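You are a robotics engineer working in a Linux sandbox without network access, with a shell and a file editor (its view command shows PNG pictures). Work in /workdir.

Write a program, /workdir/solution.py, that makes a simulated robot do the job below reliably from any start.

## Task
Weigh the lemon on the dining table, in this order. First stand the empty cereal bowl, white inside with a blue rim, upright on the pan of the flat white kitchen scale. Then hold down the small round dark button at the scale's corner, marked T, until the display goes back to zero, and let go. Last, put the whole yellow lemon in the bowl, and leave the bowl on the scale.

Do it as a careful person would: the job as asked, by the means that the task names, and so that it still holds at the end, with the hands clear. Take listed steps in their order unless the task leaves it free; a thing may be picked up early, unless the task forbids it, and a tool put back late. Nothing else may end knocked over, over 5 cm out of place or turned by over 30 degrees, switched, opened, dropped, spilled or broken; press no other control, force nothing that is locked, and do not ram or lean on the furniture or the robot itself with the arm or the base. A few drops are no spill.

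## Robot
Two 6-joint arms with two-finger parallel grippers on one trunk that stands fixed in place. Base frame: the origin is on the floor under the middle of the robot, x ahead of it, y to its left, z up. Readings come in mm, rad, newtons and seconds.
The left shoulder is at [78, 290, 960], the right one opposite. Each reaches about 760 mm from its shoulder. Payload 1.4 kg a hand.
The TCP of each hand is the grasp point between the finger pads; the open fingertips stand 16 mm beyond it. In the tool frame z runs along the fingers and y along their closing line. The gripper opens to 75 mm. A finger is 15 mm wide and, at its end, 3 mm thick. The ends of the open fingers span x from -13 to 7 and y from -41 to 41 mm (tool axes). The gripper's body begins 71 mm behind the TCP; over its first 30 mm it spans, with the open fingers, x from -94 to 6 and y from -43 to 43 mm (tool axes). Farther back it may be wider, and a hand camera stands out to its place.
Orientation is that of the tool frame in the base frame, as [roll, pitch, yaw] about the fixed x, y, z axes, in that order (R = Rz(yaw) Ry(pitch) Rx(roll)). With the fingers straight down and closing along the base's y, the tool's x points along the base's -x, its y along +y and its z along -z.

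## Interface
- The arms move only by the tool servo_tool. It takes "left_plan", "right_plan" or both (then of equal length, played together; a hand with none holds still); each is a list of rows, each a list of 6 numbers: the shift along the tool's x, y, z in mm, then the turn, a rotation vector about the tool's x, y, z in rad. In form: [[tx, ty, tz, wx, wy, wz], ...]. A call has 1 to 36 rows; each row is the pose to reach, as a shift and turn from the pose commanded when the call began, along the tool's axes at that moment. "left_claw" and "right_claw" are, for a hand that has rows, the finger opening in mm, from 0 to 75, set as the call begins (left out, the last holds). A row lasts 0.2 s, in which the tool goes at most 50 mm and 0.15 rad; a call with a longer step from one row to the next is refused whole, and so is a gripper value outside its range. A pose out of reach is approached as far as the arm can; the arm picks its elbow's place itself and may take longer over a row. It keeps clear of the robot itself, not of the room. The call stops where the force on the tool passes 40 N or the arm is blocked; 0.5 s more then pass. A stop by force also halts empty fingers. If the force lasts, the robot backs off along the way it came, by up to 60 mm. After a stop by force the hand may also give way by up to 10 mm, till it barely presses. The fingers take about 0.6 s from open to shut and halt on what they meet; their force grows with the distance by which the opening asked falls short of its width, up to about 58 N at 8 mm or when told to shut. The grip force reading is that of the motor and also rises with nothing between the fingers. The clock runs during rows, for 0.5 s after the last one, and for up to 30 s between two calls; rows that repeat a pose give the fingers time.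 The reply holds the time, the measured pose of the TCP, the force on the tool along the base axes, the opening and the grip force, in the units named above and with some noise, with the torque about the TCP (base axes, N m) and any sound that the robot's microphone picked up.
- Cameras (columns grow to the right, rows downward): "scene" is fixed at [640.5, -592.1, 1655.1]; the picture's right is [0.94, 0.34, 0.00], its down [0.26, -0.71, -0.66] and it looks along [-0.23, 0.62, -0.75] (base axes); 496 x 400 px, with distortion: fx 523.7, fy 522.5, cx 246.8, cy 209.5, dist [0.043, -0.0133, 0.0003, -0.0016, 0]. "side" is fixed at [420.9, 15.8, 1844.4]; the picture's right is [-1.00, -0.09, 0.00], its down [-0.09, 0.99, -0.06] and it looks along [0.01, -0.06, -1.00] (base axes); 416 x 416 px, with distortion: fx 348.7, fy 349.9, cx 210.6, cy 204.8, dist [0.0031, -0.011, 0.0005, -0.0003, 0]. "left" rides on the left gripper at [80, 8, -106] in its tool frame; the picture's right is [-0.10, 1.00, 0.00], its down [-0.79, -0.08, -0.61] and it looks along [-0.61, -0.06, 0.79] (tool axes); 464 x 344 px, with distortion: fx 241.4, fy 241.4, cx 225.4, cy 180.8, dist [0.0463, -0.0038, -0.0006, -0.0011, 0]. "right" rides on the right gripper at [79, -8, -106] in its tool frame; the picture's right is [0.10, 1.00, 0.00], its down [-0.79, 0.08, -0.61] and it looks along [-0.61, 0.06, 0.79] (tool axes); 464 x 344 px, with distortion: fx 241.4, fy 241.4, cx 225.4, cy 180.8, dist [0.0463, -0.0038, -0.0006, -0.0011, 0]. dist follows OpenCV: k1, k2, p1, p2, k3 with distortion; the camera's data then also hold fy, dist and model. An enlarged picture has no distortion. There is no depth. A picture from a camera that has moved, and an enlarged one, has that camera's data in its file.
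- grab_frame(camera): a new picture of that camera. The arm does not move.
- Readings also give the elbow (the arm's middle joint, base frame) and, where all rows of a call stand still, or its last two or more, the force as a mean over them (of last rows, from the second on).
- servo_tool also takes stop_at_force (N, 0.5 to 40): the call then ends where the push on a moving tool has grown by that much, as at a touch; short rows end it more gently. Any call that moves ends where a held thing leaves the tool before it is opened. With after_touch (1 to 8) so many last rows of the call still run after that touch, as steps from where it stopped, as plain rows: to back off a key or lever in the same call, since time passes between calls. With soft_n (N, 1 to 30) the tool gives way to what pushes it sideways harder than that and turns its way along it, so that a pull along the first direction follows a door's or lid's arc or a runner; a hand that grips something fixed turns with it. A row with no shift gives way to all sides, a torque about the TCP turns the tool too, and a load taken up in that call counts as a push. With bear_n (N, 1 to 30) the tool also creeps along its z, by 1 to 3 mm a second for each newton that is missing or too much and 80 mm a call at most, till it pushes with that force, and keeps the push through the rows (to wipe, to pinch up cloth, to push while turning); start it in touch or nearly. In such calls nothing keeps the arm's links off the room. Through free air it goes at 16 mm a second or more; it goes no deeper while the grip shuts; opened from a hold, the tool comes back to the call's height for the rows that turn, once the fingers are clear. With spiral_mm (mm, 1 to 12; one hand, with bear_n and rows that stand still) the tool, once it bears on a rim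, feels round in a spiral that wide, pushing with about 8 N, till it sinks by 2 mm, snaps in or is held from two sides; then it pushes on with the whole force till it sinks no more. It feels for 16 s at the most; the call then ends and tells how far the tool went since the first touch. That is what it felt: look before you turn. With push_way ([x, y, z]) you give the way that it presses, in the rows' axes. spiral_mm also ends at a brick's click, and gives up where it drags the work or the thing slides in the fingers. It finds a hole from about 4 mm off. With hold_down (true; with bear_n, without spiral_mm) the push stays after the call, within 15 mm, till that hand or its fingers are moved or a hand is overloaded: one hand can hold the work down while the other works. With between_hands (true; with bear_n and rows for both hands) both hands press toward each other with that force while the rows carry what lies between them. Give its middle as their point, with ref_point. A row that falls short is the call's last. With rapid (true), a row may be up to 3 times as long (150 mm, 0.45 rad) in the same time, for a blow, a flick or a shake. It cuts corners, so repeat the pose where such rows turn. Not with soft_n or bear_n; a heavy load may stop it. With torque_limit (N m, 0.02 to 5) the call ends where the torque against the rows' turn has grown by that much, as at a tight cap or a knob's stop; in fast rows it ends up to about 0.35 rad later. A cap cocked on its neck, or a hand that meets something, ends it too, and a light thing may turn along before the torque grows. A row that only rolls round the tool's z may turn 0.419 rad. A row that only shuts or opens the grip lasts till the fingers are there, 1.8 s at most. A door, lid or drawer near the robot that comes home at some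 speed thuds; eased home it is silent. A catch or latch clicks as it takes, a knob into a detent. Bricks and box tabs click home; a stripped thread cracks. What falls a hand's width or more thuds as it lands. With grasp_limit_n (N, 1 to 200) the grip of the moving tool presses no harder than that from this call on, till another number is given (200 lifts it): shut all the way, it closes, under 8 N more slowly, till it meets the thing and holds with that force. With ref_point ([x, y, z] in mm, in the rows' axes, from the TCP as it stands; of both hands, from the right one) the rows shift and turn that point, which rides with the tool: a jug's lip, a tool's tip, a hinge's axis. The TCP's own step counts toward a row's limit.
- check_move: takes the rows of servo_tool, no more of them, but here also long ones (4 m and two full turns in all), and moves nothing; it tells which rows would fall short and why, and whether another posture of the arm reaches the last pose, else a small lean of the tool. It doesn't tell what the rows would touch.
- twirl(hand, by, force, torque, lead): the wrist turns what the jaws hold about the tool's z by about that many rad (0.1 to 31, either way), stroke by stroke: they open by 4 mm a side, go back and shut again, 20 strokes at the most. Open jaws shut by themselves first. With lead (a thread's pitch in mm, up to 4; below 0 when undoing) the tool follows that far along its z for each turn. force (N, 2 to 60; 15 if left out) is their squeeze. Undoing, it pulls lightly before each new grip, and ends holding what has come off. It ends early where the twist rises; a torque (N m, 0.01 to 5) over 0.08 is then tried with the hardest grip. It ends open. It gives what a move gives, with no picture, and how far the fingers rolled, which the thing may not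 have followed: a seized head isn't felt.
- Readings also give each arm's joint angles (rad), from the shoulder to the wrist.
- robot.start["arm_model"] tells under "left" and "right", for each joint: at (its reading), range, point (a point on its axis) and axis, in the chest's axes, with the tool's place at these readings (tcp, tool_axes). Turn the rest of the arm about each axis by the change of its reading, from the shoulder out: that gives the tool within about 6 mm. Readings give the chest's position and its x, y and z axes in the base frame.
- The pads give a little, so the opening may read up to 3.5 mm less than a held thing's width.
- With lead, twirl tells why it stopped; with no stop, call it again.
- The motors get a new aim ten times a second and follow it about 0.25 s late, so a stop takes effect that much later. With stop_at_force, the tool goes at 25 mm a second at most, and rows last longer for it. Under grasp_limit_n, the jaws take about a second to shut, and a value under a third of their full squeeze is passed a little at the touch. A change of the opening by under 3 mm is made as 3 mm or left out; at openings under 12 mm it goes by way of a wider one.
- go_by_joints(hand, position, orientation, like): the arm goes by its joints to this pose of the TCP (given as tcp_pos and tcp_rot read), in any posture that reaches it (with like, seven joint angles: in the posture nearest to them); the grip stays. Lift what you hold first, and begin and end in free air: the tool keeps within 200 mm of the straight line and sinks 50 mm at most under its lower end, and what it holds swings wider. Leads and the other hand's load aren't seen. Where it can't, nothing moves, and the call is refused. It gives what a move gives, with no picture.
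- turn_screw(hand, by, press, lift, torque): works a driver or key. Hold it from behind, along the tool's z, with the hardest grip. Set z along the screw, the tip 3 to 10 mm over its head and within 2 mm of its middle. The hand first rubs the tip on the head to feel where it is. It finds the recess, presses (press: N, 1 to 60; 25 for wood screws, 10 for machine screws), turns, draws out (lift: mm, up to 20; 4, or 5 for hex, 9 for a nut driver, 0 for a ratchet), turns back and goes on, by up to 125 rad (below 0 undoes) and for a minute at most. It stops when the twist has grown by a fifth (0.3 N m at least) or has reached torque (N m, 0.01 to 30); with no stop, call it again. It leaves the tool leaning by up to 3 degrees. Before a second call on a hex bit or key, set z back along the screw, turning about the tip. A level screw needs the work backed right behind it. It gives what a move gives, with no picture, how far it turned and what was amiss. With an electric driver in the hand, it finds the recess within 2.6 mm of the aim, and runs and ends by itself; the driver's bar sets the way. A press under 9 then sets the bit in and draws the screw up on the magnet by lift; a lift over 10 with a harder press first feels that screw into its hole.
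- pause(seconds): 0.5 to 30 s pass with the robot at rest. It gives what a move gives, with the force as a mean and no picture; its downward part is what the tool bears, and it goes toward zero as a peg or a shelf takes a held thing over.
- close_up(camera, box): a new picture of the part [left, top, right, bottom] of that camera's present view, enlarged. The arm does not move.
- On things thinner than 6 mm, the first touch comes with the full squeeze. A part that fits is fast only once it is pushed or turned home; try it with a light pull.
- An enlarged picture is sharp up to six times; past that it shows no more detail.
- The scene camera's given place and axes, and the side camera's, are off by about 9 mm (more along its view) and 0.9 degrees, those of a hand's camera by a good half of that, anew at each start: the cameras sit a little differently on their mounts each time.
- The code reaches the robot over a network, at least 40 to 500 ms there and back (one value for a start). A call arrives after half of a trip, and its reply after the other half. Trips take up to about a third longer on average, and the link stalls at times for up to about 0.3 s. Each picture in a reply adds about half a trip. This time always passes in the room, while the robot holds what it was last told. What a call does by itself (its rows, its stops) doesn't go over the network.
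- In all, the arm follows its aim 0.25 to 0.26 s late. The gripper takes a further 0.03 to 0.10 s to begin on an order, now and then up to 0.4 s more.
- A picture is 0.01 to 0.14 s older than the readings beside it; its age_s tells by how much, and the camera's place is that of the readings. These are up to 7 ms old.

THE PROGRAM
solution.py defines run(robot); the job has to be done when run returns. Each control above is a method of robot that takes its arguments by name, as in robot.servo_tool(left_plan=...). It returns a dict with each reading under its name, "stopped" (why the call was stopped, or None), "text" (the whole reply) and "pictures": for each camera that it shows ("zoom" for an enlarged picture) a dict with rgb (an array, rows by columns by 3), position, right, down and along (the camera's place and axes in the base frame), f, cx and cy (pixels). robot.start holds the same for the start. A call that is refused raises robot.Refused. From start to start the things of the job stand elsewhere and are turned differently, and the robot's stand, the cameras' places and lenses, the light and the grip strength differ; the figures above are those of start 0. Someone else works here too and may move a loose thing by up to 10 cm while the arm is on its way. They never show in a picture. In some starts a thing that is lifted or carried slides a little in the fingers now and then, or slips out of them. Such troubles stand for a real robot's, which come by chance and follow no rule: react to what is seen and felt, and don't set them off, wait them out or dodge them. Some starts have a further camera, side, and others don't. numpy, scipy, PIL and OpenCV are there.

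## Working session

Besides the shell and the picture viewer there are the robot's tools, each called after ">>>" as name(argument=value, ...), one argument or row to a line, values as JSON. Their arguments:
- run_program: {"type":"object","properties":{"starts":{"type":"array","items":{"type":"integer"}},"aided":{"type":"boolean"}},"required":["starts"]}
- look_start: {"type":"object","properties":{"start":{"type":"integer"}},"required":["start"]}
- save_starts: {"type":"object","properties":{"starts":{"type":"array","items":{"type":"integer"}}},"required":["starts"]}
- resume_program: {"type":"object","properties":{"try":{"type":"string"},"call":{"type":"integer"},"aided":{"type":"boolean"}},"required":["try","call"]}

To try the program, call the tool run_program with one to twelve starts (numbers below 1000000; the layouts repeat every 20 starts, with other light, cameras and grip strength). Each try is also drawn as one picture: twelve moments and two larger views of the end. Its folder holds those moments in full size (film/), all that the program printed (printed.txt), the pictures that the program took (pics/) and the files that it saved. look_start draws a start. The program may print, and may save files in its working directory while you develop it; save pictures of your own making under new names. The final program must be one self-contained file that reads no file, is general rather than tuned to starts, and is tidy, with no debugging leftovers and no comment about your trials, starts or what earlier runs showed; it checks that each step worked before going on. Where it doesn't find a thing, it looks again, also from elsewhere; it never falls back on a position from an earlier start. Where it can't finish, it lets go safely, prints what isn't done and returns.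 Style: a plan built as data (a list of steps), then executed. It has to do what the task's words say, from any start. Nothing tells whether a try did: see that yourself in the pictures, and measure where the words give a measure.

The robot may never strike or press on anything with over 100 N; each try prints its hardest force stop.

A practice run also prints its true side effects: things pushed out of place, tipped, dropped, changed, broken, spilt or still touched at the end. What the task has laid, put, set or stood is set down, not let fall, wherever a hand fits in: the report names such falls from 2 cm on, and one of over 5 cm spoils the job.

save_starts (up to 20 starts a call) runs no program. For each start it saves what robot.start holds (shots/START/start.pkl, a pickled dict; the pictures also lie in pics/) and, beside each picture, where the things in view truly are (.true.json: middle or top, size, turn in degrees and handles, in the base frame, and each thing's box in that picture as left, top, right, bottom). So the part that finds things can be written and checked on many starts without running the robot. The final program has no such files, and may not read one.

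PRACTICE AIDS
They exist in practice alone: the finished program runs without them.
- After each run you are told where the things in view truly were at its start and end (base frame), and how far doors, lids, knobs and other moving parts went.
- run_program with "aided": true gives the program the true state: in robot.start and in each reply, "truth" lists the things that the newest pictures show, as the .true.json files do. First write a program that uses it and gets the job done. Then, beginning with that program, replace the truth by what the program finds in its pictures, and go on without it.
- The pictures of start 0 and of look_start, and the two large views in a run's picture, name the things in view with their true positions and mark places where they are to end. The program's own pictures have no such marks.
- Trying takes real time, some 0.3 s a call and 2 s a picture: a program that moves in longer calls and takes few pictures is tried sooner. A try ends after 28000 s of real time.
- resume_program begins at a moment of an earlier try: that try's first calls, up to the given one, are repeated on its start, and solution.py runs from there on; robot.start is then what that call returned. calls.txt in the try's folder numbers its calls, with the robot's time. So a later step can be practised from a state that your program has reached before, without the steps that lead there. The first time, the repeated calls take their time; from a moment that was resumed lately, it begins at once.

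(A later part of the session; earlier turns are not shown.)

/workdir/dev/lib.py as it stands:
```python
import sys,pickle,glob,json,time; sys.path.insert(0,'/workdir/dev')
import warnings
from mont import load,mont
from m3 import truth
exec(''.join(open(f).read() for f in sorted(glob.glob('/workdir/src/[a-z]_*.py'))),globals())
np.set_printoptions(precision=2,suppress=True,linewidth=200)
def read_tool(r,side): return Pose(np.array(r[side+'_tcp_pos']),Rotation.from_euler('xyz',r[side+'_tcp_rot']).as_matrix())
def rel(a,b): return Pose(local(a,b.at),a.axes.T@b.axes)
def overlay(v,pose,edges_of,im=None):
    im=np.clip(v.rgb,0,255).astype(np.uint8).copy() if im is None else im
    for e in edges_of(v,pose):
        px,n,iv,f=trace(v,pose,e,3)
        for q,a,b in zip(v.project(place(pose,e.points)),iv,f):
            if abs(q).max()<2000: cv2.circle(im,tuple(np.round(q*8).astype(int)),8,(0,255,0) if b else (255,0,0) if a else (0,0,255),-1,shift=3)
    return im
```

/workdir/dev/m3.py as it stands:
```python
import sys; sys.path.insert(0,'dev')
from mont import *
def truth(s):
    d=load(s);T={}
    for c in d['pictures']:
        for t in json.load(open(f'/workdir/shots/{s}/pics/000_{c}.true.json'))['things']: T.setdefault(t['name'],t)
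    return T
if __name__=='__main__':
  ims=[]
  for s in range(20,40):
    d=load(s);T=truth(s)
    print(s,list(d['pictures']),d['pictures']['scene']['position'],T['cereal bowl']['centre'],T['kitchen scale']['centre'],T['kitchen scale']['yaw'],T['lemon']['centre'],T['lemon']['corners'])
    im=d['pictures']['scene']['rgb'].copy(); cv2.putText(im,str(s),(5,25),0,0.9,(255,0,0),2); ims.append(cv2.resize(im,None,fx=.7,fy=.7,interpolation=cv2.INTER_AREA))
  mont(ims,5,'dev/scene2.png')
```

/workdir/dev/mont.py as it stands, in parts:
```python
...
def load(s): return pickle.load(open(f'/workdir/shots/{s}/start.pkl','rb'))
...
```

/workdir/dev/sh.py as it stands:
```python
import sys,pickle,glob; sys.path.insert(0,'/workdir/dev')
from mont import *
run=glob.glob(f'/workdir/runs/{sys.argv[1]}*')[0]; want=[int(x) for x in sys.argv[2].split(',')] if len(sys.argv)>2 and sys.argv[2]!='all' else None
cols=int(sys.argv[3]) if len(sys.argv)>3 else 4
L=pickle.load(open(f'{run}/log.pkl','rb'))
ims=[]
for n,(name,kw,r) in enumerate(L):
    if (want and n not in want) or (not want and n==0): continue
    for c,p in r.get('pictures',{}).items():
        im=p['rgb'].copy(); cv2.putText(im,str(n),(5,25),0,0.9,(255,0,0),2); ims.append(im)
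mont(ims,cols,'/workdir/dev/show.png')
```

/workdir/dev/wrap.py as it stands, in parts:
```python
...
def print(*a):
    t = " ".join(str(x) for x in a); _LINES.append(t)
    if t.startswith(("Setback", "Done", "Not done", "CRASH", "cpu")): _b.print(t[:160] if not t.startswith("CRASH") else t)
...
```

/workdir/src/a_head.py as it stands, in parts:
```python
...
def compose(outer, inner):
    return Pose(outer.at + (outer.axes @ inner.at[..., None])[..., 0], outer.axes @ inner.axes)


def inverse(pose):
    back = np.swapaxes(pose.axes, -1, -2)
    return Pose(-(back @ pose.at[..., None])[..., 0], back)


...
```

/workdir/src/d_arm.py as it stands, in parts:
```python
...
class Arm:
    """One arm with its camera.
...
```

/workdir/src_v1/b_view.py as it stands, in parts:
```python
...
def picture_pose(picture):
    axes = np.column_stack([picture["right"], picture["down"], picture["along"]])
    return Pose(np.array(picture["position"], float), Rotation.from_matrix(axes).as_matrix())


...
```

>>> run_program(
  starts=[42,44,46,47,49,50,52,53,54,55,56,57],
  aided=true,
)

```text
start 42: the program ran to its end; ended at 145 s after 93 calls; force stops 0; side effects: none; picture: runs/011_start42/film.png
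truly, at the start (base frame, mm): cereal bowl middle [614.0, -172.0, 781.0], turned 74.0 degrees; kitchen scale pan top [568.0, 60.0, 768.0], turned -90.0 degrees; kitchen scale tare button middle [464.0, 5.0, 769.0], slid to -0.0 (shut 0.0, open 2.0); lemon middle [435.0, 233.0, 777.0]; kitchen scale middle [550.0, 60.0, 759.0], turned -90.0 degrees
truly, at the end (base frame, mm): cereal bowl middle [570.0, 62.0, 799.0], turned 102.0 degrees; kitchen scale pan top [568.0, 60.0, 768.0], turned -90.0 degrees; kitchen scale tare button middle [464.0, 5.0, 769.0], slid to -0.0 (shut 0.0, open 2.0); lemon middle [578.0, 55.0, 802.0]; kitchen scale middle [550.0, 60.0, 759.0], turned -90.0 degrees; slate mat middle [657.0, 426.0, 753.0], turned 178.0 degrees
truly, parts that move: kitchen scale tare button slides from 0 (shut) to 2 (open) mm: -0 at the start, -0 to 2 on the way, -0 at the end
Done: the lemon is being weighed in the bowl.
cpu 5.1 calls 94

start 44: the program ran to its end; ended at 152 s after 89 calls; force stops 0; side effects: none; picture: runs/011_start44/film.png
truly, at the start (base frame, mm): cereal bowl middle [558.0, -227.0, 781.0], turned -93.0 degrees; kitchen scale pan top [568.0, 10.0, 768.0], turned -90.0 degrees; kitchen scale tare button middle [464.0, -45.0, 769.0], slid to -0.0 (shut 0.0, open 2.0); lemon middle [540.0, 152.0, 777.0]; kitchen scale middle [550.0, 10.0, 759.0], turned -90.0 degrees
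truly, at the end (base frame, mm): cereal bowl middle [567.0, 9.0, 799.0], turned -68.0 degrees; kitchen scale pan top [568.0, 10.0, 768.0], turned -90.0 degrees; kitchen scale tare button middle [464.0, -45.0, 769.0], slid to -0.0 (shut 0.0, open 2.0); lemon middle [567.0, 7.0, 802.0]; slate mat middle [657.0, 376.0, 753.0], turned 178.0 degrees
truly, parts that move: kitchen scale tare button slides from 0 (shut) to 2 (open) mm: -0 at the start, -0 to 2 on the way, -0 at the end; hand coffee mill crank turns from 0 (shut) to 360 (open) degrees: -0 at the start, -0 to -0 on the way, -0 at the end; nut cracker lever turns from -65 (shut) to 6 (open) degrees: -65 at the start, -65 to -65 on the way, -65 at the end
Done: the lemon is being weighed in the bowl.
cpu 5.6 calls 90

start 46: the program ran to its end; ended at 130 s after 88 calls; force stops 0; side effects: none; picture: runs/011_start46/film.png
truly, at the start (base frame, mm): cereal bowl middle [559.0, -202.0, 781.0], turned 115.0 degrees; kitchen scale pan top [618.0, 10.0, 768.0], turned -90.0 degrees; kitchen scale tare button middle [514.0, -45.0, 769.0], slid to -0.0 (shut 0.0, open 2.0); lemon middle [489.0, 138.0, 777.0]; kitchen scale middle [600.0, 10.0, 759.0], turned -90.0 degrees
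truly, at the end (base frame, mm): cereal bowl middle [615.0, 11.0, 799.0], turned 144.0 degrees; kitchen scale pan top [618.0, 10.0, 768.0], turned -90.0 degrees; kitchen scale tare button middle [514.0, -45.0, 769.0], slid to -0.0 (shut 0.0, open 2.0); lemon middle [615.0, 4.0, 802.0]
truly, parts that move: kitchen scale tare button slides from 0 (shut) to 2 (open) mm: -0 at the start, -0 to 2 on the way, -0 at the end
Done: the lemon is being weighed in the bowl.
cpu 4.9 calls 89

start 47: the program ran to its end; ended at 122 s after 87 calls; force stops 0; side effects: none; picture: runs/011_start47/film.png
truly, at the start (base frame, mm): cereal bowl middle [580.0, -311.0, 781.0], turned -79.0 degrees; kitchen scale pan top [518.0, 10.0, 768.0], turned -90.0 degrees; kitchen scale tare button middle [414.0, -45.0, 769.0], slid to -0.0 (shut 0.0, open 2.0); lemon middle [382.0, 177.0, 777.0]; kitchen scale middle [500.0, 10.0, 759.0], turned -90.0 degrees
truly, at the end (base frame, mm): cereal bowl middle [520.0, 10.0, 799.0], turned -50.0 degrees; kitchen scale pan top [518.0, 10.0, 768.0], turned -90.0 degrees; kitchen scale tare button middle [414.0, -45.0, 769.0], slid to -0.0 (shut 0.0, open 2.0); lemon middle [526.0, 3.0, 802.0]; slate mat middle [607.0, 376.0, 753.0], turned 178.0 degrees; kitchen scale middle [500.0, 10.0, 759.0], turned -90.0 degrees
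truly, parts that move: kitchen scale tare button slides from 0 (shut) to 2 (open) mm: -0 at the start, -0 to 2 on the way, -0 at the end
Done: the lemon is being weighed in the bowl.
cpu 4.9 calls 88

start 49: the program ran to its end; ended at 124 s after 88 calls; force stops 0; side effects: none; picture: runs/011_start49/film.png
truly, at the start (base frame, mm): cereal bowl middle [524.0, -225.0, 781.0], turned 83.0 degrees; kitchen scale pan top [518.0, 110.0, 768.0], turned -90.0 degrees; kitchen scale tare button middle [414.0, 55.0, 769.0], slid to -0.0 (shut 0.0, open 2.0); lemon middle [535.0, 264.0, 777.0]; kitchen scale middle [500.0, 110.0, 759.0], turned -90.0 degrees
truly, at the end (base frame, mm): cereal bowl middle [517.0, 108.0, 799.0], turned 104.0 degrees; kitchen scale pan top [518.0, 110.0, 768.0], turned -90.0 degrees; kitchen scale tare button middle [414.0, 55.0, 769.0], slid to -0.0 (shut 0.0, open 2.0); lemon middle [516.0, 103.0, 802.0]; kitchen scale middle [500.0, 110.0, 759.0], turned -90.0 degrees; slate mat middle [607.0, 476.0, 753.0], turned 178.0 degrees
truly, parts that move: kitchen scale tare button slides from 0 (shut) to 2 (open) mm: -0 at the start, -0 to 2 on the way, -0 at the end; nut cracker lever turns from -65 (shut) to 6 (open) degrees: -65 at the start, -65 to -65 on the way, -65 at the end
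Done: the lemon is being weighed in the bowl.
cpu 5.7 calls 89

start 50: the program ran to its end; ended at 147 s after 95 calls; force stops 0; side effects: none; picture: runs/011_start50/film.png
truly, at the start (base frame, mm): cereal bowl middle [602.0, -147.0, 781.0], turned -10.0 degrees; kitchen scale pan top [568.0, 110.0, 768.0], turned -90.0 degrees; kitchen scale tare button middle [464.0, 55.0, 769.0], slid to -0.0 (shut 0.0, open 2.0); lemon middle [462.0, 277.0, 777.0]; kitchen scale middle [550.0, 110.0, 759.0], turned -90.0 degrees
truly, at the end (base frame, mm): cereal bowl middle [572.0, 111.0, 799.0], turned -9.0 degrees; kitchen scale pan top [568.0, 110.0, 768.0], turned -90.0 degrees; kitchen scale tare button middle [464.0, 55.0, 769.0], slid to -0.0 (shut 0.0, open 2.0); lemon middle [571.0, 116.0, 802.0]; kitchen scale middle [550.0, 110.0, 759.0], turned -90.0 degrees; slate mat middle [657.0, 476.0, 753.0], turned 178.0 degrees
truly, parts that move: kitchen scale tare button slides from 0 (shut) to 2 (open) mm: -0 at the start, -0 to 2 on the way, -0 at the end
Done: the lemon is being weighed in the bowl.
cpu 5.7 calls 96

start 52: the program ran to its end; ended at 168 s after 95 calls; force stops 0; side effects: none; picture: runs/011_start52/film.png
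truly, at the start (base frame, mm): cereal bowl middle [549.0, -162.0, 781.0], turned 115.0 degrees; kitchen scale pan top [618.0, 60.0, 768.0], turned -90.0 degrees; kitchen scale tare button middle [514.0, 5.0, 769.0], slid to -0.0 (shut 0.0, open 2.0); lemon middle [518.0, 249.0, 777.0]; kitchen scale middle [600.0, 60.0, 759.0], turned -90.0 degrees
truly, at the end (base frame, mm): cereal bowl middle [616.0, 58.0, 799.0], turned 144.0 degrees; kitchen scale pan top [618.0, 60.0, 768.0], turned -90.0 degrees; kitchen scale tare button middle [514.0, 5.0, 769.0], slid to -0.0 (shut 0.0, open 2.0); lemon middle [618.0, 63.0, 802.0]
truly, parts that move: kitchen scale tare button slides from 0 (shut) to 2 (open) mm: -0 at the start, -0 to 2 on the way, -0 at the end
Setback in 'put the lemon in the bowl': a place is out of the left arm's reach
Setback in 'let go': the left arm stopped in row 4 (left hand): the arm was blocked; the commanded pose is now the measured one
Done: the lemon is being weighed in the bowl.
cpu 5.2 calls 96

start 53: the program ran to its end; ended at 145 s after 95 calls; force stops 0; side effects: none; picture: runs/011_start53/film.png
truly, at the start (base frame, mm): cereal bowl middle [527.0, -169.0, 781.0], turned 85.0 degrees; kitchen scale pan top [568.0, 60.0, 768.0], turned -90.0 degrees; kitchen scale tare button middle [464.0, 5.0, 769.0], slid to -0.0 (shut 0.0, open 2.0); lemon middle [447.0, 187.0, 777.0]; kitchen scale middle [550.0, 60.0, 759.0], turned -90.0 degrees
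truly, at the end (base frame, mm): cereal bowl middle [570.0, 62.0, 799.0], turned 97.0 degrees; kitchen scale pan top [568.0, 60.0, 768.0], turned -90.0 degrees; kitchen scale tare button middle [464.0, 5.0, 769.0], slid to -0.0 (shut 0.0, open 2.0); lemon middle [578.0, 49.0, 802.0]; slate mat middle [657.0, 426.0, 753.0], turned 178.0 degrees; kitchen scale middle [550.0, 60.0, 759.0], turned -90.0 degrees
truly, parts that move: kitchen scale tare button slides from 0 (shut) to 2 (open) mm: -0 at the start, -0 to 2 on the way, -0 at the end
Done: the lemon is being weighed in the bowl.
cpu 5.7 calls 96

start 54: the program ran to its end; ended at 257 s after 143 calls; force stops 0; side effects: none; picture: runs/011_start54/film.png
truly, at the start (base frame, mm): cereal bowl middle [528.0, -212.0, 781.0], turned -106.0 degrees; kitchen scale pan top [618.0, 10.0, 768.0], turned -90.0 degrees; kitchen scale tare button middle [514.0, -45.0, 769.0], slid to -0.0 (shut 0.0, open 2.0); lemon middle [505.0, 223.0, 777.0]; kitchen scale middle [600.0, 10.0, 759.0], turned -90.0 degrees
truly, at the end (base frame, mm): cereal bowl middle [619.0, 8.0, 799.0], turned -92.0 degrees; kitchen scale pan top [618.0, 10.0, 768.0], turned -90.0 degrees; kitchen scale tare button middle [514.0, -45.0, 769.0], slid to -0.0 (shut 0.0, open 2.0); lemon middle [625.0, -3.0, 802.0]
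truly, parts that move: kitchen scale tare button slides from 0 (shut) to 2 (open) mm: -0 at the start, -0 to 2 on the way, -0 at the end
Setback in 'put the lemon in the bowl': the bowl has left the pan
Setback in 'put the lemon in the bowl': a place is out of the left arm's reach
Done: the lemon is being weighed in the bowl.
cpu 7.8 calls 144

start 55: the program ran to its end; ended at 154 s after 91 calls; force stops 0; side effects: none; picture: runs/011_start55/film.png
truly, at the start (base frame, mm): cereal bowl middle [472.0, -274.0, 781.0], turned 0.0 degrees; kitchen scale pan top [568.0, 60.0, 768.0], turned -90.0 degrees; kitchen scale tare button middle [464.0, 5.0, 769.0], slid to -0.0 (shut 0.0, open 2.0); lemon middle [461.0, 316.0, 777.0]; kitchen scale middle [550.0, 60.0, 759.0], turned -90.0 degrees
truly, at the end (base frame, mm): cereal bowl middle [564.0, 59.0, 799.0], turned 22.0 degrees; kitchen scale pan top [568.0, 60.0, 768.0], turned -90.0 degrees; kitchen scale tare button middle [464.0, 5.0, 769.0], slid to -0.0 (shut 0.0, open 2.0); lemon middle [574.0, 54.0, 802.0]; kitchen scale middle [550.0, 60.0, 759.0], turned -90.0 degrees
truly, parts that move: kitchen scale tare button slides from 0 (shut) to 2 (open) mm: -0 at the start, -0 to 2 on the way, -0 at the end
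Done: the lemon is being weighed in the bowl.
cpu 5.0 calls 92

start 56: the program ran to its end; ended at 132 s after 86 calls; force stops 0; side effects: none; picture: runs/011_start56/film.png
truly, at the start (base frame, mm): cereal bowl middle [633.0, -125.0, 781.0], turned -93.0 degrees; kitchen scale pan top [568.0, 60.0, 768.0], turned -90.0 degrees; kitchen scale tare button middle [464.0, 5.0, 769.0], slid to -0.0 (shut 0.0, open 2.0); lemon middle [486.0, 187.0, 777.0]; kitchen scale middle [550.0, 60.0, 759.0], turned -90.0 degrees
truly, at the end (base frame, mm): cereal bowl middle [570.0, 61.0, 799.0], turned -71.0 degrees; kitchen scale pan top [568.0, 60.0, 768.0], turned -90.0 degrees; kitchen scale tare button middle [464.0, 5.0, 769.0], slid to -0.0 (shut 0.0, open 2.0); lemon middle [589.0, 53.0, 802.0]; slate mat middle [657.0, 426.0, 753.0], turned 178.0 degrees; kitchen scale middle [550.0, 60.0, 759.0], turned -90.0 degrees
truly, parts that move: kitchen scale tare button slides from 0 (shut) to 2 (open) mm: -0 at the start, -0 to 2 on the way, -0 at the end
Done: the lemon is being weighed in the bowl.
cpu 4.8 calls 87

start 57: the program ran to its end; ended at 138 s after 87 calls; force stops 0; side effects: none; picture: runs/011_start57/film.png
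truly, at the start (base frame, mm): cereal bowl middle [573.0, -144.0, 781.0], turned 68.0 degrees; kitchen scale pan top [568.0, 60.0, 768.0], turned -90.0 degrees; kitchen scale tare button middle [464.0, 5.0, 769.0], slid to -0.0 (shut 0.0, open 2.0); lemon middle [481.0, 218.0, 777.0]; kitchen scale middle [550.0, 60.0, 759.0], turned -90.0 degrees
truly, at the end (base frame, mm): cereal bowl middle [566.0, 61.0, 799.0], turned 80.0 degrees; kitchen scale pan top [568.0, 60.0, 768.0], turned -90.0 degrees; kitchen scale tare button middle [464.0, 5.0, 769.0], slid to -0.0 (shut 0.0, open 2.0); lemon middle [570.0, 65.0, 802.0]; slate mat middle [657.0, 426.0, 753.0], turned 178.0 degrees; kitchen scale middle [550.0, 60.0, 759.0], turned -90.0 degrees
truly, parts that move: kitchen scale tare button slides from 0 (shut) to 2 (open) mm: -0 at the start, -0 to 2 on the way, -0 at the end
Done: the lemon is being weighed in the bowl.
cpu 4.8 calls 88
```

```bash
cd /workdir; for s in 52 54; do echo "#### $s"; sed -n '/== take_lemon/,$p' runs/011_start$s/detail.txt | cut -c1-190; done; grep -c "out of reach" runs/011_*/detail.txt
```

```text
#### 52
== take_lemon
   62 t107 r n5 d78 w0 -> [499.  -12.  885.8] F[ 5.8  3.5 -1.8] gap 0.0   
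   63 t111 r n17 d400 w26 -> [ 308.2 -352.9  966.8] F[4.3 0.4 2. ] gap 75.1 {'right_claw': 75.0}  
   64 t115 l n15 d337 w40 -> [492.3  91.4 903.8] F[-4.6  2.7 -0.5] gap 75.1 {'left_claw': 75.0}  
   65 grab_frame {'camera': 'left'}
 seek: scale [595.3  70.2 752.6] tilt 5.5 err [  5.7  10.9 -15.4]
 true_up: left skew [-3.8 -4.   1.4] offset [-16.4  -3.8   6.3] mount [1.2 0.3 2.2] True
   66 t118 l n7 d166 w20 -> [522.5 251.  882.3] F[-12.6   2.   -1.2] gap 75.1 {'left_claw': 75.0}  
   67 t120 l n4 d23 w9 -> [513.3 252.8 852.9] F[ 9.6 -1.9  0.5] gap 75.1   left hand out of reach, approached as far as the arm can 
   68 t120 l n2 d10 w0 -> [515.8 252.5 851.8] F[11.2 -1.   0.1] gap 75.1   left hand out of reach, approached as far as the arm can 
   69 t122 l n2 d9 w0 -> [520.  252.2 861.6] F[ 9.2 -1.3 -0.4] gap 75.1   left hand out of reach, approached as far as the arm can 
   70 grab_frame {'camera': 'left'}
 seek: lemon [518.8 241.9 781.2] tilt 0.0 err [11.5 -6.2  4.2]
   71 t124 l n6 d51 w2 -> [516.8 252.6 830.1] F[ 8.6 -2.3 -1.6] gap 75.1   left hand out of reach, approached as far as the arm can 
Setback in 'put the lemon in the bowl': a place is out of the left arm's reach
Job.recover
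   72 t126 l n4 d49 w8 -> [525.9 251.5 898.3] F[-11.6   2.8  -2.1] gap 75.1  stopped in row 4 (left hand): the arm was blocked; the commanded pose is now the measured one 
Setback in 'let go': the left arm stopped in row 4 (left hand): the arm was blocked; the commanded pose is now the measured one
== take_lemon
   73 t128 l n3 d22 w10 -> [510.1 248.6 875.9] F[-9.1  0.8 -2.1] gap 75.1 {'left_claw': 75.0}  
   74 t129 l n3 d16 w2 -> [512.1 248.8 857.5] F[-8.2  0.8 -2.4] gap 75.1   
   75 grab_frame {'camera': 'left'}
 seek: lemon [504.1 244.2 779.8] tilt 0.0 err [-3.2 -3.9  2.8]
   76 t132 l n6 d48 w1 -> [518.9 247.4 814.4] F[-1.2 -0.4  2.1] gap 75.1   
   77 t133 l n2 d10 w2 -> [511.6 248.6 810.9] F[ 2.2 -1.4  0.5] gap 75.1   
   78 grab_frame {'camera': 'left'}
 seek: lemon [504.5 245.4 777.9] tilt 0.0 err [-2.8 -2.8  0.9]
   79 t135 l n2 d10 w1 -> [510.7 250.5 803.3] F[-3.7  1.1  0.9] gap 75.1   
   80 t137 l n5 d30 w0 -> [516.3 250.1 774.1] F[-1.1 -1.2  1.4] gap 75.1 {'stop_at_force': 30}  
   81 t141 l n7 d0 w0 -> [516.2 250.1 772.8] F[-2.   0.6  1.2] gap 48.6 {'grasp_limit_n': 16.0, 'left_claw': 0.0}  
== lay_lemon_in_bowl
   82 t143 l n3 d27 w0 -> [505.5 251.6 780.6] F[-0.9  0.4 -3. ] gap 48.6   
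   83 grab_frame {'camera': 'left'}
 check_hold: in tool [-6.3 -1.   3.9] [495.7 246.  783.9] tilt 2.5err [-0.6 -3.1  0.9]
   84 t147 l n10 d122 w37 -> [553.3 177.5 866. ] F[ 7.5 -1.1  0.1] gap 48.6   
   85 t150 l n11 d132 w1 -> [617.7  58.2 880.9] F[-4.4  3.7 -1. ] gap 48.6   
   86 grab_frame {'camera': 'left'}
 check_hold: in tool [-6.8 -0.8  4.6] [608.2  50.2 888.3] tilt 31.9err [ 5.6 -5.1 -4.7]
   87 grab_frame {'camera': 'left'}
 seek: bowl [608.5  53.6 825.6] tilt 1.2 err [ 2.9 -3.7 -1.4]
   88 t154 l n11 d79 w2 -> [617.4  60.6 799.5] F[ 6.  -3.2  0. ] gap 48.6   
   89 t156 l n4 d8 w1 -> [617.6  60.3 791.9] F[-3.6  1.   1.6] gap 48.6   
   90 t158 l n7 d0 w0 -> [620.3  59.4 793.3] F[0.2 0.5 0.1] gap 66.6 {'grasp_limit_n': 200, 'left_claw': 66.4}  
   91 t161 l n7 d71 w0 -> [619.6  60.8 848.5] F[ 3.7 -1.8 -1.6] gap 66.6   
   92 grab_frame {'camera': 'left'}
 seek: bowl [609.   55.7 826. ] tilt 1.9 err [ 3.4 -1.7 -1. ]
   93 grab_frame {'camera': 'left'}
 seek: lemon [615.7  57.1 796.3] tilt 29.9 err [ 8.  -5.2 -5.7]
== clear_hands
   94 t164 l n3 d39 w0 -> [593.8  72.7 873. ] F[-3.8  3.1 -3.9] gap 66.6   
   95 t168 l n17 d411 w46 -> [310.8 352.1 962.8] F[4.9 0.  1.8] gap 75.1 {'left_claw': 75.0}  
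Done: the lemon is being weighed in the bowl.
cpu 5.2 calls 96
#### 54
== take_lemon
   62 t101 r n5 d79 w0 -> [508.3 -42.  898.3] F[-6.8 -4.3 -2.1] gap 0.0   
   63 t105 r n15 d360 w41 -> [ 296.7 -325.7  966.9] F[3.1 0.  1.7] gap 74.7 {'right_claw': 75.0}  
   64 t109 l n18 d390 w45 -> [498.   30.6 904.8] F[-6.5  3.1 -1.4] gap 75.0 {'left_claw': 75.0}  
   65 grab_frame {'camera': 'left'}
 seek: scale [605.1  18.9 761. ] tilt 4.3 err [12.6 25.5 -7. ]
 true_up: left skew [-4.2 -0.9  2.2] offset [-15.  -19.6   4.1] mount [ 5.5  0.9 -0.6] True
   66 t115 l n19 d191 w99 -> [515.1 216.  882.4] F[ 4.5 -1.1  1.8] gap 75.0 {'left_claw': 75.0}  
   67 t116 l n3 d23 w1 -> [508.3 220.2 859.3] F[-3.2  0.1  0. ] gap 75.0   
   68 grab_frame {'camera': 'left'}
 seek: lemon [488.  200.6 779.2] tilt 0.0 err [-5.9 -3.5  2.2]
   69 t119 l n5 d48 w0 -> [502.4 218.1 815.5] F[-0.5  0.3  1.6] gap 75.0   
   70 grab_frame {'camera': 'left'}
 seek: lemon [487.9 198.6 780.1] tilt 0.0 err [-6.1 -5.6  3.1]
   71 t120 l n2 d9 w0 -> [501.5 214.6 805.6] F[ 1.7 -0.5  2.1] gap 75.0   
   72 t122 l n5 d27 w0 -> [501.5 214.5 779.4] F[0.8 0.4 1.4] gap 75.0 {'stop_at_force': 30}  
   73 t126 l n7 d0 w0 -> [500.8 215.1 776.5] F[-1.1 -0.7  1.5] gap 49.5 {'grasp_limit_n': 16.0, 'left_claw': 0.0}  
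== lay_lemon_in_bowl
   74 t128 l n3 d27 w0 -> [493.7 216.  787.5] F[ 0.7  0.2 -1.8] gap 49.5   
   75 grab_frame {'camera': 'left'}
 check_hold: in tool [-2.2 -1.7 -0.6] [481.2 197.9 792.2] tilt 2.5err [-4.8 -6.1  5.2]
   76 t133 l n20 d133 w103 -> [552.1 129.6 868.8] F[ 2.9 -1.7 -2. ] gap 49.5   
   77 t137 l n14 d133 w1 -> [618.8  17.9 861.7] F[ 8.1 -3.4 -2.8] gap 49.5   
   78 grab_frame {'camera': 'left'}
 check_hold: in tool [ 6.8 -4.4 -4. ] [594.9  -1.6 864.6] tilt 39.0err [-34.    8.2 -43.4]
   79 grab_frame {'camera': 'left'}
 seek: bowl [601.7  -4.9 807.9] tilt 1.9 err [ -9.3  -0.2 -19.1]
Setback in 'put the lemon in the bowl': the bowl has left the pan
Job.recover
   80 t139 l n2 d7 w2 -> [628.7  15.3 880.6] F[ 4.6 -1.1  0. ] gap 49.5   
   81 t143 l n14 d135 w2 -> [543.2 127.6 848.8] F[-2.4 -1.2 -3.5] gap 49.5   
   82 t148 l n20 d107 w102 -> [514.8 210.5 820.7] F[-4.9 -0.1 -0.5] gap 49.5   
   83 t150 l n6 d34 w3 -> [503.5 214.3 792.1] F[-2.7 -0.8  0.3] gap 49.5   
   84 t151 l n2 d3 w1 -> [500.3 214.5 788.8] F[-2.   1.3  0.2] gap 49.5   
   85 t153 l n4 d10 w0 -> [503.4 214.  780.3] F[-0.7 -0.9  1.5] gap 49.5   
   86 t155 l n7 d0 w0 -> [502.7 214.1 779.5] F[-2.3  0.9 -0.3] gap 66.6 {'grasp_limit_n': 200, 'left_claw': 66.4}  
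   87 t157 l n7 d101 w0 -> [498.6 214.5 868.5] F[-1.  -0.4 -2.5] gap 66.6   
== survey
   88 t161 l n11 d265 w57 -> [307.3 372.2 964.2] F[3.3 0.  2.1] gap 75.0 {'left_claw': 75.0}  
   89 grab_frame {'camera': 'scene'}
   90 close_up {'camera': 'scene', 'box': [326, 252, 393, 320]}
 find: lemon [497.4 201.  776.8] tilt 0.0 err [ 1.5 -0.3 -0.2]
== take_bowl
   91 t166 r n16 d398 w61 -> [514.9  -5.  891.1] F[-5.2 -2.9 -0.8] gap 43.8 {'right_claw': 44.0}  
   92 t168 r n2 d9 w1 -> [517.8  -4.  882.9] F[-5.5 -3.7 -0.4] gap 43.8   
   93 grab_frame {'camera': 'right'}
 seek: bowl [592.7  20.7 834.3] tilt 1.0 err [-3.7  3.6  7.3]
   94 t171 r n4 d23 w13 -> [512.8  -0.4 890.6] F[ 1.1  0.1 -2.2] gap 43.8 {'right_claw': 44.0}  
   95 t172 r n3 d14 w2 -> [513.7   2.3 904.5] F[-0.4  0.  -1.2] gap 43.8   
   96 grab_frame {'camera': 'right'}
 seek: bowl [593.2  20.4 836.9] tilt 1.1 err [-3.2  3.2  9.9]
   97 t175 r n6 d48 w0 -> [527.9  10.5 873.4] F[-6.  -2.9  0.1] gap 43.8   
   98 t176 r n3 d15 w1 -> [529.6  10.6 860.1] F[-4.9 -2.  -0.8] gap 43.8   
   99 grab_frame {'camera': 'right'}
 seek: bowl [593.2  19.4 835.4] tilt 1.2 err [-3.3  2.2  8.4]
   100 t178 r n2 d9 w0 -> [531.8  11.3 855.9] F[-1.2 -0.8  1.9] gap 43.8   
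   101 t179 r n2 d5 w1 -> [528.9   9.5 848.4] F[-7.2 -3.9 -0.2] gap 43.8   
   102 t180 r n2 d3 w0 -> [530.2  10.  851.5] F[-5.5 -2.2 -0.1] gap 43.8   
   103 t183 r n5 d28 w0 -> [536.4  12.8 823.9] F[-9.8 -5.3  0.3] gap 43.8 {'stop_at_force': 30}  
   104 t185 r n7 d0 w0 -> [537.9  14.1 824.7] F[-4.  -2.1  0.6] gap 7.2 {'grasp_limit_n': 58.0, 'right_claw': 0.0}  
== stand_bowl_on_pan
   105 t187 r n6 d30 w5 -> [540.   15.1 825.9] F[-6.  -3.5 -2.5] gap 7.2   
   106 t188 r n2 d8 w1 -> [535.1  13.1 828. ] F[-3.1 -2.2 -4. ] gap 7.2   
   107 grab_frame {'camera': 'right'}
 check_hold: in tool [-8.6 66.6 10.9] [588.6  15.5 837.5] tilt 1.9err [-3.   2.4  9.5]
   108 t190 r n3 d29 w6 -> [557.2  -0.1 846.7] F[-3.9 -1.5 -3.1] gap 7.2   
   109 grab_frame {'camera': 'right'}
 check_hold: in tool [-9.  67.2 11.2] [614.   -4.3 855.7] tilt 1.7err [-1.   0.2  9.7]
   110 grab_frame {'camera': 'right'}
 seek: scale [594.   -7.6 773.9] tilt 0.8 err [ 0.9 -0.8  5.9]
 true_up: right skew [-3.4  2.7  0.1] offset [ -8.5 -23.   -7.1] mount [12.5  3.  -5.2] True
   111 t193 r n3 d12 w1 -> [557.3  -5.9 836.8] F[-0.3 -0.1 -2.4] gap 7.2   
   112 t194 r n2 d4 w1 -> [553.1  -5.8 832. ] F[ 3.   2.3 -0.9] gap 7.2   
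   113 t196 r n2 d4 w1 -> [552.8  -4.4 832.1] F[-4.2 -2.1 -1.7] gap 7.2   
   114 t197 r n3 d8 w1 -> [557.6  -2.  828. ] F[ 4.5  1.2 -1.1] gap 7.2   
   115 t198 r n3 d5 w1 -> [557.1  -2.1 827.9] F[1.5 1.6 0.3] gap 7.2   
   116 t200 r n3 d5 w1 -> [556.3  -2.7 828.3] F[ 4.8  1.7 -0.2] gap 7.2   
   117 t202 r n6 d30 w5 -> [555.9  -3.7 826.3] F[5.7 3.9 1.4] gap 7.2   
   118 t204 r n7 d0 w0 -> [555.8  -3.4 826.9] F[-0.7 -0.4 -0.6] gap 44.1 {'grasp_limit_n': 200, 'right_claw': 44.0}  right hand out of reach, approached as far as the arm can 
   119 t207 r n8 d85 w0 -> [522.4 -19.5 888.9] F[ 5.3  2.9 -0.1] gap 44.1   
   120 grab_frame {'camera': 'right'}
 seek: bowl [608.7  -6.5 829.4] tilt 1.2 err [-3.4  2.1  2.4]
== take_lemon
   121 t211 r n16 d390 w54 -> [ 300.  -328.7  976.7] F[ 2.4 -0.8  1.9] gap 75.0 {'right_claw': 75.0}  
   122 t214 l n11 d269 w56 -> [509.9 216.  886.3] F[-4.6  0.6 -0.2] gap 75.0 {'left_claw': 75.0}  
   123 t216 l n4 d26 w1 -> [512.  216.1 863.5] F[-1.9  0.3  0.5] gap 75.0   
   124 grab_frame {'camera': 'left'}
 seek: lemon [489.7 195.7 779.2] tilt 0.0 err [-6.3 -5.4  2.2]
   125 t219 l n6 d52 w0 -> [503.  212.7 811.8] F[-6.2  1.   2.1] gap 75.0   
   126 grab_frame {'camera': 'left'}
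 seek: lemon [490.  196.2 779.9] tilt 0.0 err [-6.  -5.   2.9]
   127 t221 l n2 d5 w0 -> [503.  212.  805.5] F[-1.8  1.7  1.5] gap 75.0   
   128 t223 l n5 d27 w0 -> [504.2 211.3 781.2] F[0.2 0.2 1.4] gap 75.0 {'stop_at_force': 30}  
   129 t227 l n7 d0 w0 -> [503.8 212.1 779.5] F[-0.2 -0.1  0.6] gap 49.2 {'grasp_limit_n': 16.0, 'left_claw': 0.0}  
== lay_lemon_in_bowl
   130 t228 l n3 d27 w0 -> [495.9 213.3 789.1] F[ 0.3  0.2 -2.8] gap 49.2   
   131 grab_frame {'camera': 'left'}
 check_hold: in tool [-3.5 -1.7  2.2] [483.7 196.4 791. ] tilt 2.3err [-5.3 -5.7  6. ]
   132 t234 l n20 d131 w103 -> [552.  129.2 872.5] F[ 6.2 -0.7 -1.9] gap 49.2   
   133 t237 l n13 d132 w1 -> [620.6  14.6 883.9] F[ 2.2 -0.6  1.4] gap 49.2   
   134 grab_frame {'camera': 'left'}
 check_hold: in tool [-1.4 -0.4  5.8] [609.7  -7.7 884.6] tilt 42.0err [-2.4 -3.2 -0.4]
   135 grab_frame {'camera': 'left'}
 seek: bowl [614.1 -14.8 827.9] tilt 1.8 err [ 1.9 -6.4  0.9]
   136 t242 l n11 d73 w2 -> [625.8   6.9 805.8] F[ 8.6 -4.3 -2.1] gap 49.2   
   137 t243 l n2 d5 w1 -> [623.2   7.6 807.7] F[-10.6   5.7  -1.7] gap 49.2   
   138 t244 l n2 d4 w0 -> [626.8   6.1 815.9] F[ 2.7 -1.3  0. ] gap 49.2   
   139 t246 l n5 d16 w0 -> [624.1   8.7 802.2] F[-14.    7.    0.3] gap 49.2   
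   140 t248 l n7 d0 w0 -> [625.3   7.  804.1] F[-1.8  1.1  0.3] gap 66.3 {'grasp_limit_n': 200, 'left_claw': 66.4}  
   141 t250 l n7 d71 w0 -> [628.3   6.1 854.3] F[ 3.  -1.2 -2.2] gap 66.3   left hand out of reach, approached as far as the arm can 
Setback in 'put the lemon in the bowl': a place is out of the left arm's reach
Job.recover
   142 t252 l n3 d35 w0 -> [609.1  16.7 900.8] F[-12.5   5.9  -2.2] gap 66.3   
== clear_hands
   143 t257 l n19 d470 w52 -> [306.8 368.1 963. ] F[ 3.4 -0.1  2.2] gap 75.0 {'left_claw': 75.0}  
Done: the lemon is being weighed in the bowl.
cpu 7.8 calls 144
runs/011_start42/detail.txt:0
runs/011_start44/detail.txt:0
runs/011_start46/detail.txt:0
runs/011_start47/detail.txt:0
runs/011_start49/detail.txt:0
runs/011_start50/detail.txt:0
runs/011_start52/detail.txt:4
runs/011_start53/detail.txt:0
runs/011_start54/detail.txt:2
runs/011_start55/detail.txt:0
runs/011_start56/detail.txt:0
runs/011_start57/detail.txt:0
```

```bash
cd /workdir; sed -n '1,/== take_lemon/p' runs/011_start54/detail.txt | cut -c1-170 | grep -v "^   [0-9]* t.* n2 "; cd dev; python - <<'E'
from lib import *
L=pickle.load(open('/workdir/runs/011_start54/log.pkl','rb'))
a=Arm(type('R',(),{'start':L[0][2]}),'left')
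for n in range(74,82):
    name,kw,r=L[n]
    if 'left_tcp_pos' in r: print(n,name,r['time'],r['left_tcp_pos'],r['left_tcp_rot'],r['left_joint angles'], [k for k in r if 'reach' in k or 'long' in k])
    for c,p in r.get('pictures',{}).items():
        print('   pic',compose(picture_pose(p),inverse(a.given_mount)).at,p.get('age_s'),[ (t['name'],t['centre']) for t in r.get('truth',[]) if t['name'] in('lemon','cereal bowl')])
print(L[77][2]['text'])
L=pickle.load(open('/workdir/runs/011_start52/log.pkl','rb'))
for n in range(66,75):
    name,kw,r=L[n]
    if 'left_tcp_pos' in r: print(n,r['left_joint angles'], [v for k,v in r.items() if 'reach' in k])
E
python sh.py 011_start54 75,78,79,134 4
```

```text
== survey
   1 t3 l n12 d278 w16 -> [287.9 350.2 965.4] F[2.9 0.4 1.6] gap 75.0 {'left_claw': 75.0}  
   2 t5 r n6 d139 w16 -> [ 290.5 -349.4  964.5] F[ 1.5 -1.3  1.5] gap 75.0 {'right_claw': 75.0}  
   3 grab_frame {'camera': 'scene'}
   4 close_up {'camera': 'scene', 'box': [150, 250, 335, 400]}
 find: scale [593.   -6.8 763. ] tilt 2.4 
   5 grab_frame {'camera': 'side'}
   6 close_up {'camera': 'side', 'box': [121, 255, 238, 372]}
   7 grab_frame {'camera': 'scene'}
   8 close_up {'camera': 'scene', 'box': [47, 241, 168, 362]}
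 find: bowl [ 528.1 -229.6  811.4] tilt 2.8 err [2.7 0.6 2.4]
   9 grab_frame {'camera': 'scene'}
   10 close_up {'camera': 'scene', 'box': [326, 252, 393, 320]}
 find: lemon [495.6 203.8 776.8] tilt 0.0 err [ 1.8 -0.4 -0.2]
== take_bowl
   11 t16 r n17 d377 w44 -> [499.5 -44.7 905.6] F[-5.3 -3.9 -1.4] gap 75.0 {'right_claw': 75.0}  
   12 grab_frame {'camera': 'right'}
 seek: scale [607.4  29.2 778.8] tilt 4.5 err [15.1 35.7 10.8]
 true_up: right skew [-3.2  3.2 -0. ] offset [ -7.1 -28.4  -1. ] mount [12.5  3.  -5.2] True
   13 t20 r n14 d187 w69 -> [ 445.5 -220.1  880.6] F[ 3.5  1.8 -0.1] gap 44.1 {'right_claw': 44.0}  
   14 grab_frame {'camera': 'right'}
 seek: bowl [ 521.5 -234.1  812.4] tilt 0.9 err [-4.  -3.8  3.4]
   15 t22 r n5 d47 w4 -> [ 452.  -223.4  841.6] F[-0.2  1.   1.6] gap 44.1   
   17 grab_frame {'camera': 'right'}
 seek: bowl [ 520.5 -234.5  812.9] tilt 1.2 err [-5.  -4.2  3.9]
   19 t27 r n5 d28 w0 -> [ 454.9 -224.7  797.1] F[-3.5 -1.3  1.9] gap 44.1 {'stop_at_force': 30}  
   20 t29 r n3 d8 w1 -> [ 463.2 -222.2  803.1] F[-2.1 -0.7  0.4] gap 44.1   
   22 t33 r n7 d0 w0 -> [ 462.2 -222.7  802.6] F[-0.9  0.6  0.8] gap 6.0 {'grasp_limit_n': 58.0, 'right_claw': 0.0}  
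== stand_bowl_on_pan
   23 t35 r n5 d24 w5 -> [ 463.2 -224.1  803.5] F[ 0.3  0.3 -1.9] gap 6.0   
   24 t36 r n3 d31 w1 -> [ 459.3 -223.5  826.1] F[-0.8 -0.7 -5.1] gap 6.0   
   26 grab_frame {'camera': 'right'}
 check_hold: in tool [ -8.5 -65.2  10. ] [ 517.3 -233.8  846.5] tilt 2.2err [-5.2 -3.4  7.5]
   27 t42 r n16 d239 w12 -> [565.   -7.8 841.6] F[-12.1  -8.8  -3.6] gap 6.0   
   28 grab_frame {'camera': 'right'}
 check_hold: in tool [ -8.7 -64.8   9.7] [615.1  -5.7 853.2] tilt 1.3err [-2.9 -0.3  6.2]
   29 grab_frame {'camera': 'right'}
 seek: scale [590.9  -5.6 771.3] tilt 1.2 err [-2.1  1.3  3.3]
 true_up: right skew [-4.4  3.4 -0.2] offset [ -4.8 -28.2  -3.6] mount [12.5  3.  -5.2] True
   30 t45 r n3 d14 w1 -> [559.3 -10.8 823.6] F[ 0.2 -0.5 -2.1] gap 6.0   
   33 t48 r n3 d8 w0 -> [558.3  -7.9 825.6] F[ 8.1  4.5 -4.2] gap 6.0   
   34 t50 r n3 d7 w0 -> [558.6  -7.2 823.6] F[-1.7 -1.7 -3.1] gap 6.0   
   35 t51 r n3 d6 w1 -> [559.8  -7.  823.2] F[-0.2 -1.4 -1.2] gap 6.0   
   36 t54 r n5 d24 w5 -> [558.2  -7.8 820.9] F[-5.4 -3.7 -0.3] gap 6.0   
   37 t56 r n7 d0 w0 -> [556.2  -9.4 821.3] F[-0.6 -1.4 -0.2] gap 44.1 {'grasp_limit_n': 200, 'right_claw': 44.0}  
   38 t59 r n8 d85 w0 -> [531.9 -20.3 896.3] F[3.6 2.9 0.3] gap 44.1   
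   39 grab_frame {'camera': 'right'}
 seek: bowl [609.7  -3.3 827.4] tilt 0.3 err [-1.3  1.2  0.4]
== touch_button
   40 t66 r n30 d26 w163 -> [511.5 -34.  899.1] F[-13.1  -5.9  -2.7] gap 0.0 {'right_claw': 0.0}  
   41 t69 r n7 d64 w1 -> [510.8 -35.1 838.5] F[-11.5  -4.4   0.1] gap 0.0   
   42 grab_frame {'camera': 'right'}
 seek: scale [596.1 -12.7 764. ] tilt 1.4 err [ 2.9 -5.9 -4. ]
 true_up: right skew [-3.1  2.9  0.4] offset [ -8.  -24.8  -1.5] mount [12.5  3.  -5.2] True
   43 t71 r n6 d35 w1 -> [514.1 -38.3 803.1] F[-2.6  0.1  0.4] gap 0.0   
   44 grab_frame {'camera': 'right'}
 seek: scale [592.6  -7.  767. ] tilt 0.7 err [-0.5 -0.2 -1. ]
 true_up: right skew [-2.6  2.4  0.4] offset [ -7.8 -24.9  -1.7] mount [12.5  3.  -5.2] True
   45 t73 r n3 d8 w1 -> [513.7 -40.7 794.2] F[-5.4 -3.2  1.4] gap 0.0   
   47 t76 r n4 d8 w0 -> [517.4 -38.4 790.5] F[1.7 0.9 1.2] gap 0.0   
== hold_button
   50 t81 r n8 d37 w5 -> [516.2 -39.4 786.6] F[1.3 0.2 7.8] gap 0.0   
   51 pause {'seconds': 2.5}
   52 grab_frame {'camera': 'right'}
 seek: scale [590.3  -5.4 765.6] tilt 0.2 err [-2.6  1.5 -2.4]
   53 close_up {'camera': 'right', 'box': [198, 18, 363, 183]}
 display: weight
   54 pause {'seconds': 2.5}
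   55 grab_frame {'camera': 'right'}
 seek: scale [590.3  -5.3 765.6] tilt 0.2 err [-2.6  1.5 -2.4]
   56 close_up {'camera': 'right', 'box': [198, 18, 363, 183]}
 display: weight
   57 t93 r n8 d37 w5 -> [516.9 -38.2 789.9] F[ 0.  -0.4  1.5] gap 0.0   
   58 t94 r n5 d35 w0 -> [509.1 -41.5 808.1] F[ 5.2  1.4 -2.7] gap 0.0   
== check_display
   59 pause {'seconds': 2.5}
   60 grab_frame {'camera': 'right'}
 seek: scale [591.8  -3.9 769.3] tilt 0.6 err [-1.2  2.9  1.3]
   61 close_up {'camera': 'right', 'box': [215, 21, 361, 168]}
 display: zero
== take_lemon
74 servo_tool 127.7 [493.7, 216.0, 787.5] [3.058, 0.054, -2.002] [0.126, 0.935, 0.0, 1.227, 1.04, 1.648, 1.271] []
   pic [494.33 214.63 787.22] 0.043 [('cereal bowl', [618.0, 12.0, 799.0]), ('lemon', [497.0, 223.0, 787.0])]
76 servo_tool 133.2 [552.1, 129.6, 868.8] [3.063, 0.63, 2.559] [0.328, 0.632, 0.0, 1.52, 0.358, 1.499, -0.206] []
77 servo_tool 136.8 [618.8, 17.9, 861.7] [3.074, 0.623, 2.541] [0.473, 1.271, 0.0, 0.365, 0.88, 1.564, -0.103] []
   pic [619.97  18.14 858.28] 0.043 [('cereal bowl', [618.0, 12.0, 799.0]), ('lemon', [636.0, 7.0, 908.0])]
   pic [620.48  17.99 858.34] 0.039 [('cereal bowl', [618.0, 12.0, 799.0]), ('lemon', [625.0, 12.0, 884.0])]
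80 servo_tool 139.3 [628.7, 15.3, 880.6] [3.067, 0.683, 2.548] [0.469, 1.251, 0.0, 0.354, 0.85, 1.567, -0.096] []
81 servo_tool 142.9 [543.2, 127.6, 848.8] [3.084, 0.619, 2.574] [0.333, 0.642, 0.0, 1.585, 0.298, 1.492, -0.19] []
time: 136.8
left_tcp_pos: [618.8, 17.9, 861.7]
left_tcp_rot: [3.074, 0.623, 2.541]
left_ft_force: [8.1, -3.4, -2.8]
left_torque: [0.04, 0.1, -0.09]
left_finger_gap: 49.5
left_grip_force: 12.9
left_joint angles: [0.473, 1.271, 0.0, 0.365, 0.88, 1.564, -0.103]
left_elbow: [301.9, 176.0, 1037.9]
right_tcp_pos: [296.4, -325.9, 966.5]
right_tcp_rot: [3.102, 0.188, 2.911]
right_ft_force: [1.9, -0.5, 0.6]
right_torque: [-0.01, 0.04, -0.04]
right_finger_gap: 74.7
right_grip_force: 0.0
right_joint angles: [-0.141, -0.14, 0.0, 1.993, 1.096, 1.546, 0.087]
right_elbow: [43.0, -298.1, 1221.1]
left joints allow a turn about the tool's z of: [1.92, -2.094]
chest position: [-0.2, 0.0, 959.9]
chest axes: [[1.0, 0.0, 0.0], [0.0, 1.0, 0.0], [0.0, 0.0, 1.0]]
66 [0.14, 0.972, 0.0, 0.777, 1.316, 1.623, -0.171] []
67 [0.141, 1.208, 0.0, 0.466, 1.543, 1.628, -0.171] ['row 3 (row 3: joint 4 at its end (1 is at the shoulder); short by 5.0 mm and 0.035 rad)']
68 [0.141, 1.225, 0.0, 0.433, 1.553, 1.628, -0.171] ['row 1 (row 1: joint 4 at its end (1 is at the shoulder); short by 9.0 mm and 0.0 rad)']
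69 [0.141, 1.204, 0.0, 0.429, 1.546, 1.628, -0.171] ['row 1 (row 1: joint 4 at its end (1 is at the shoulder); short by 8.0 mm and 0.017 rad)']
71 [0.141, 1.302, 0.0, 0.37, 1.564, 1.628, -0.171] ['row 3 (row 3: joint 4 at its end (1 is at the shoulder); short by 9.0 mm and 0.017 rad)']
72 [0.141, 0.899, 0.0, 0.843, 1.264, 1.628, -0.183] []
73 [0.136, 0.916, 0.0, 0.904, 1.258, 1.623, -0.026] []
74 [0.136, 0.906, 0.0, 0.995, 1.157, 1.625, -0.026] []
```

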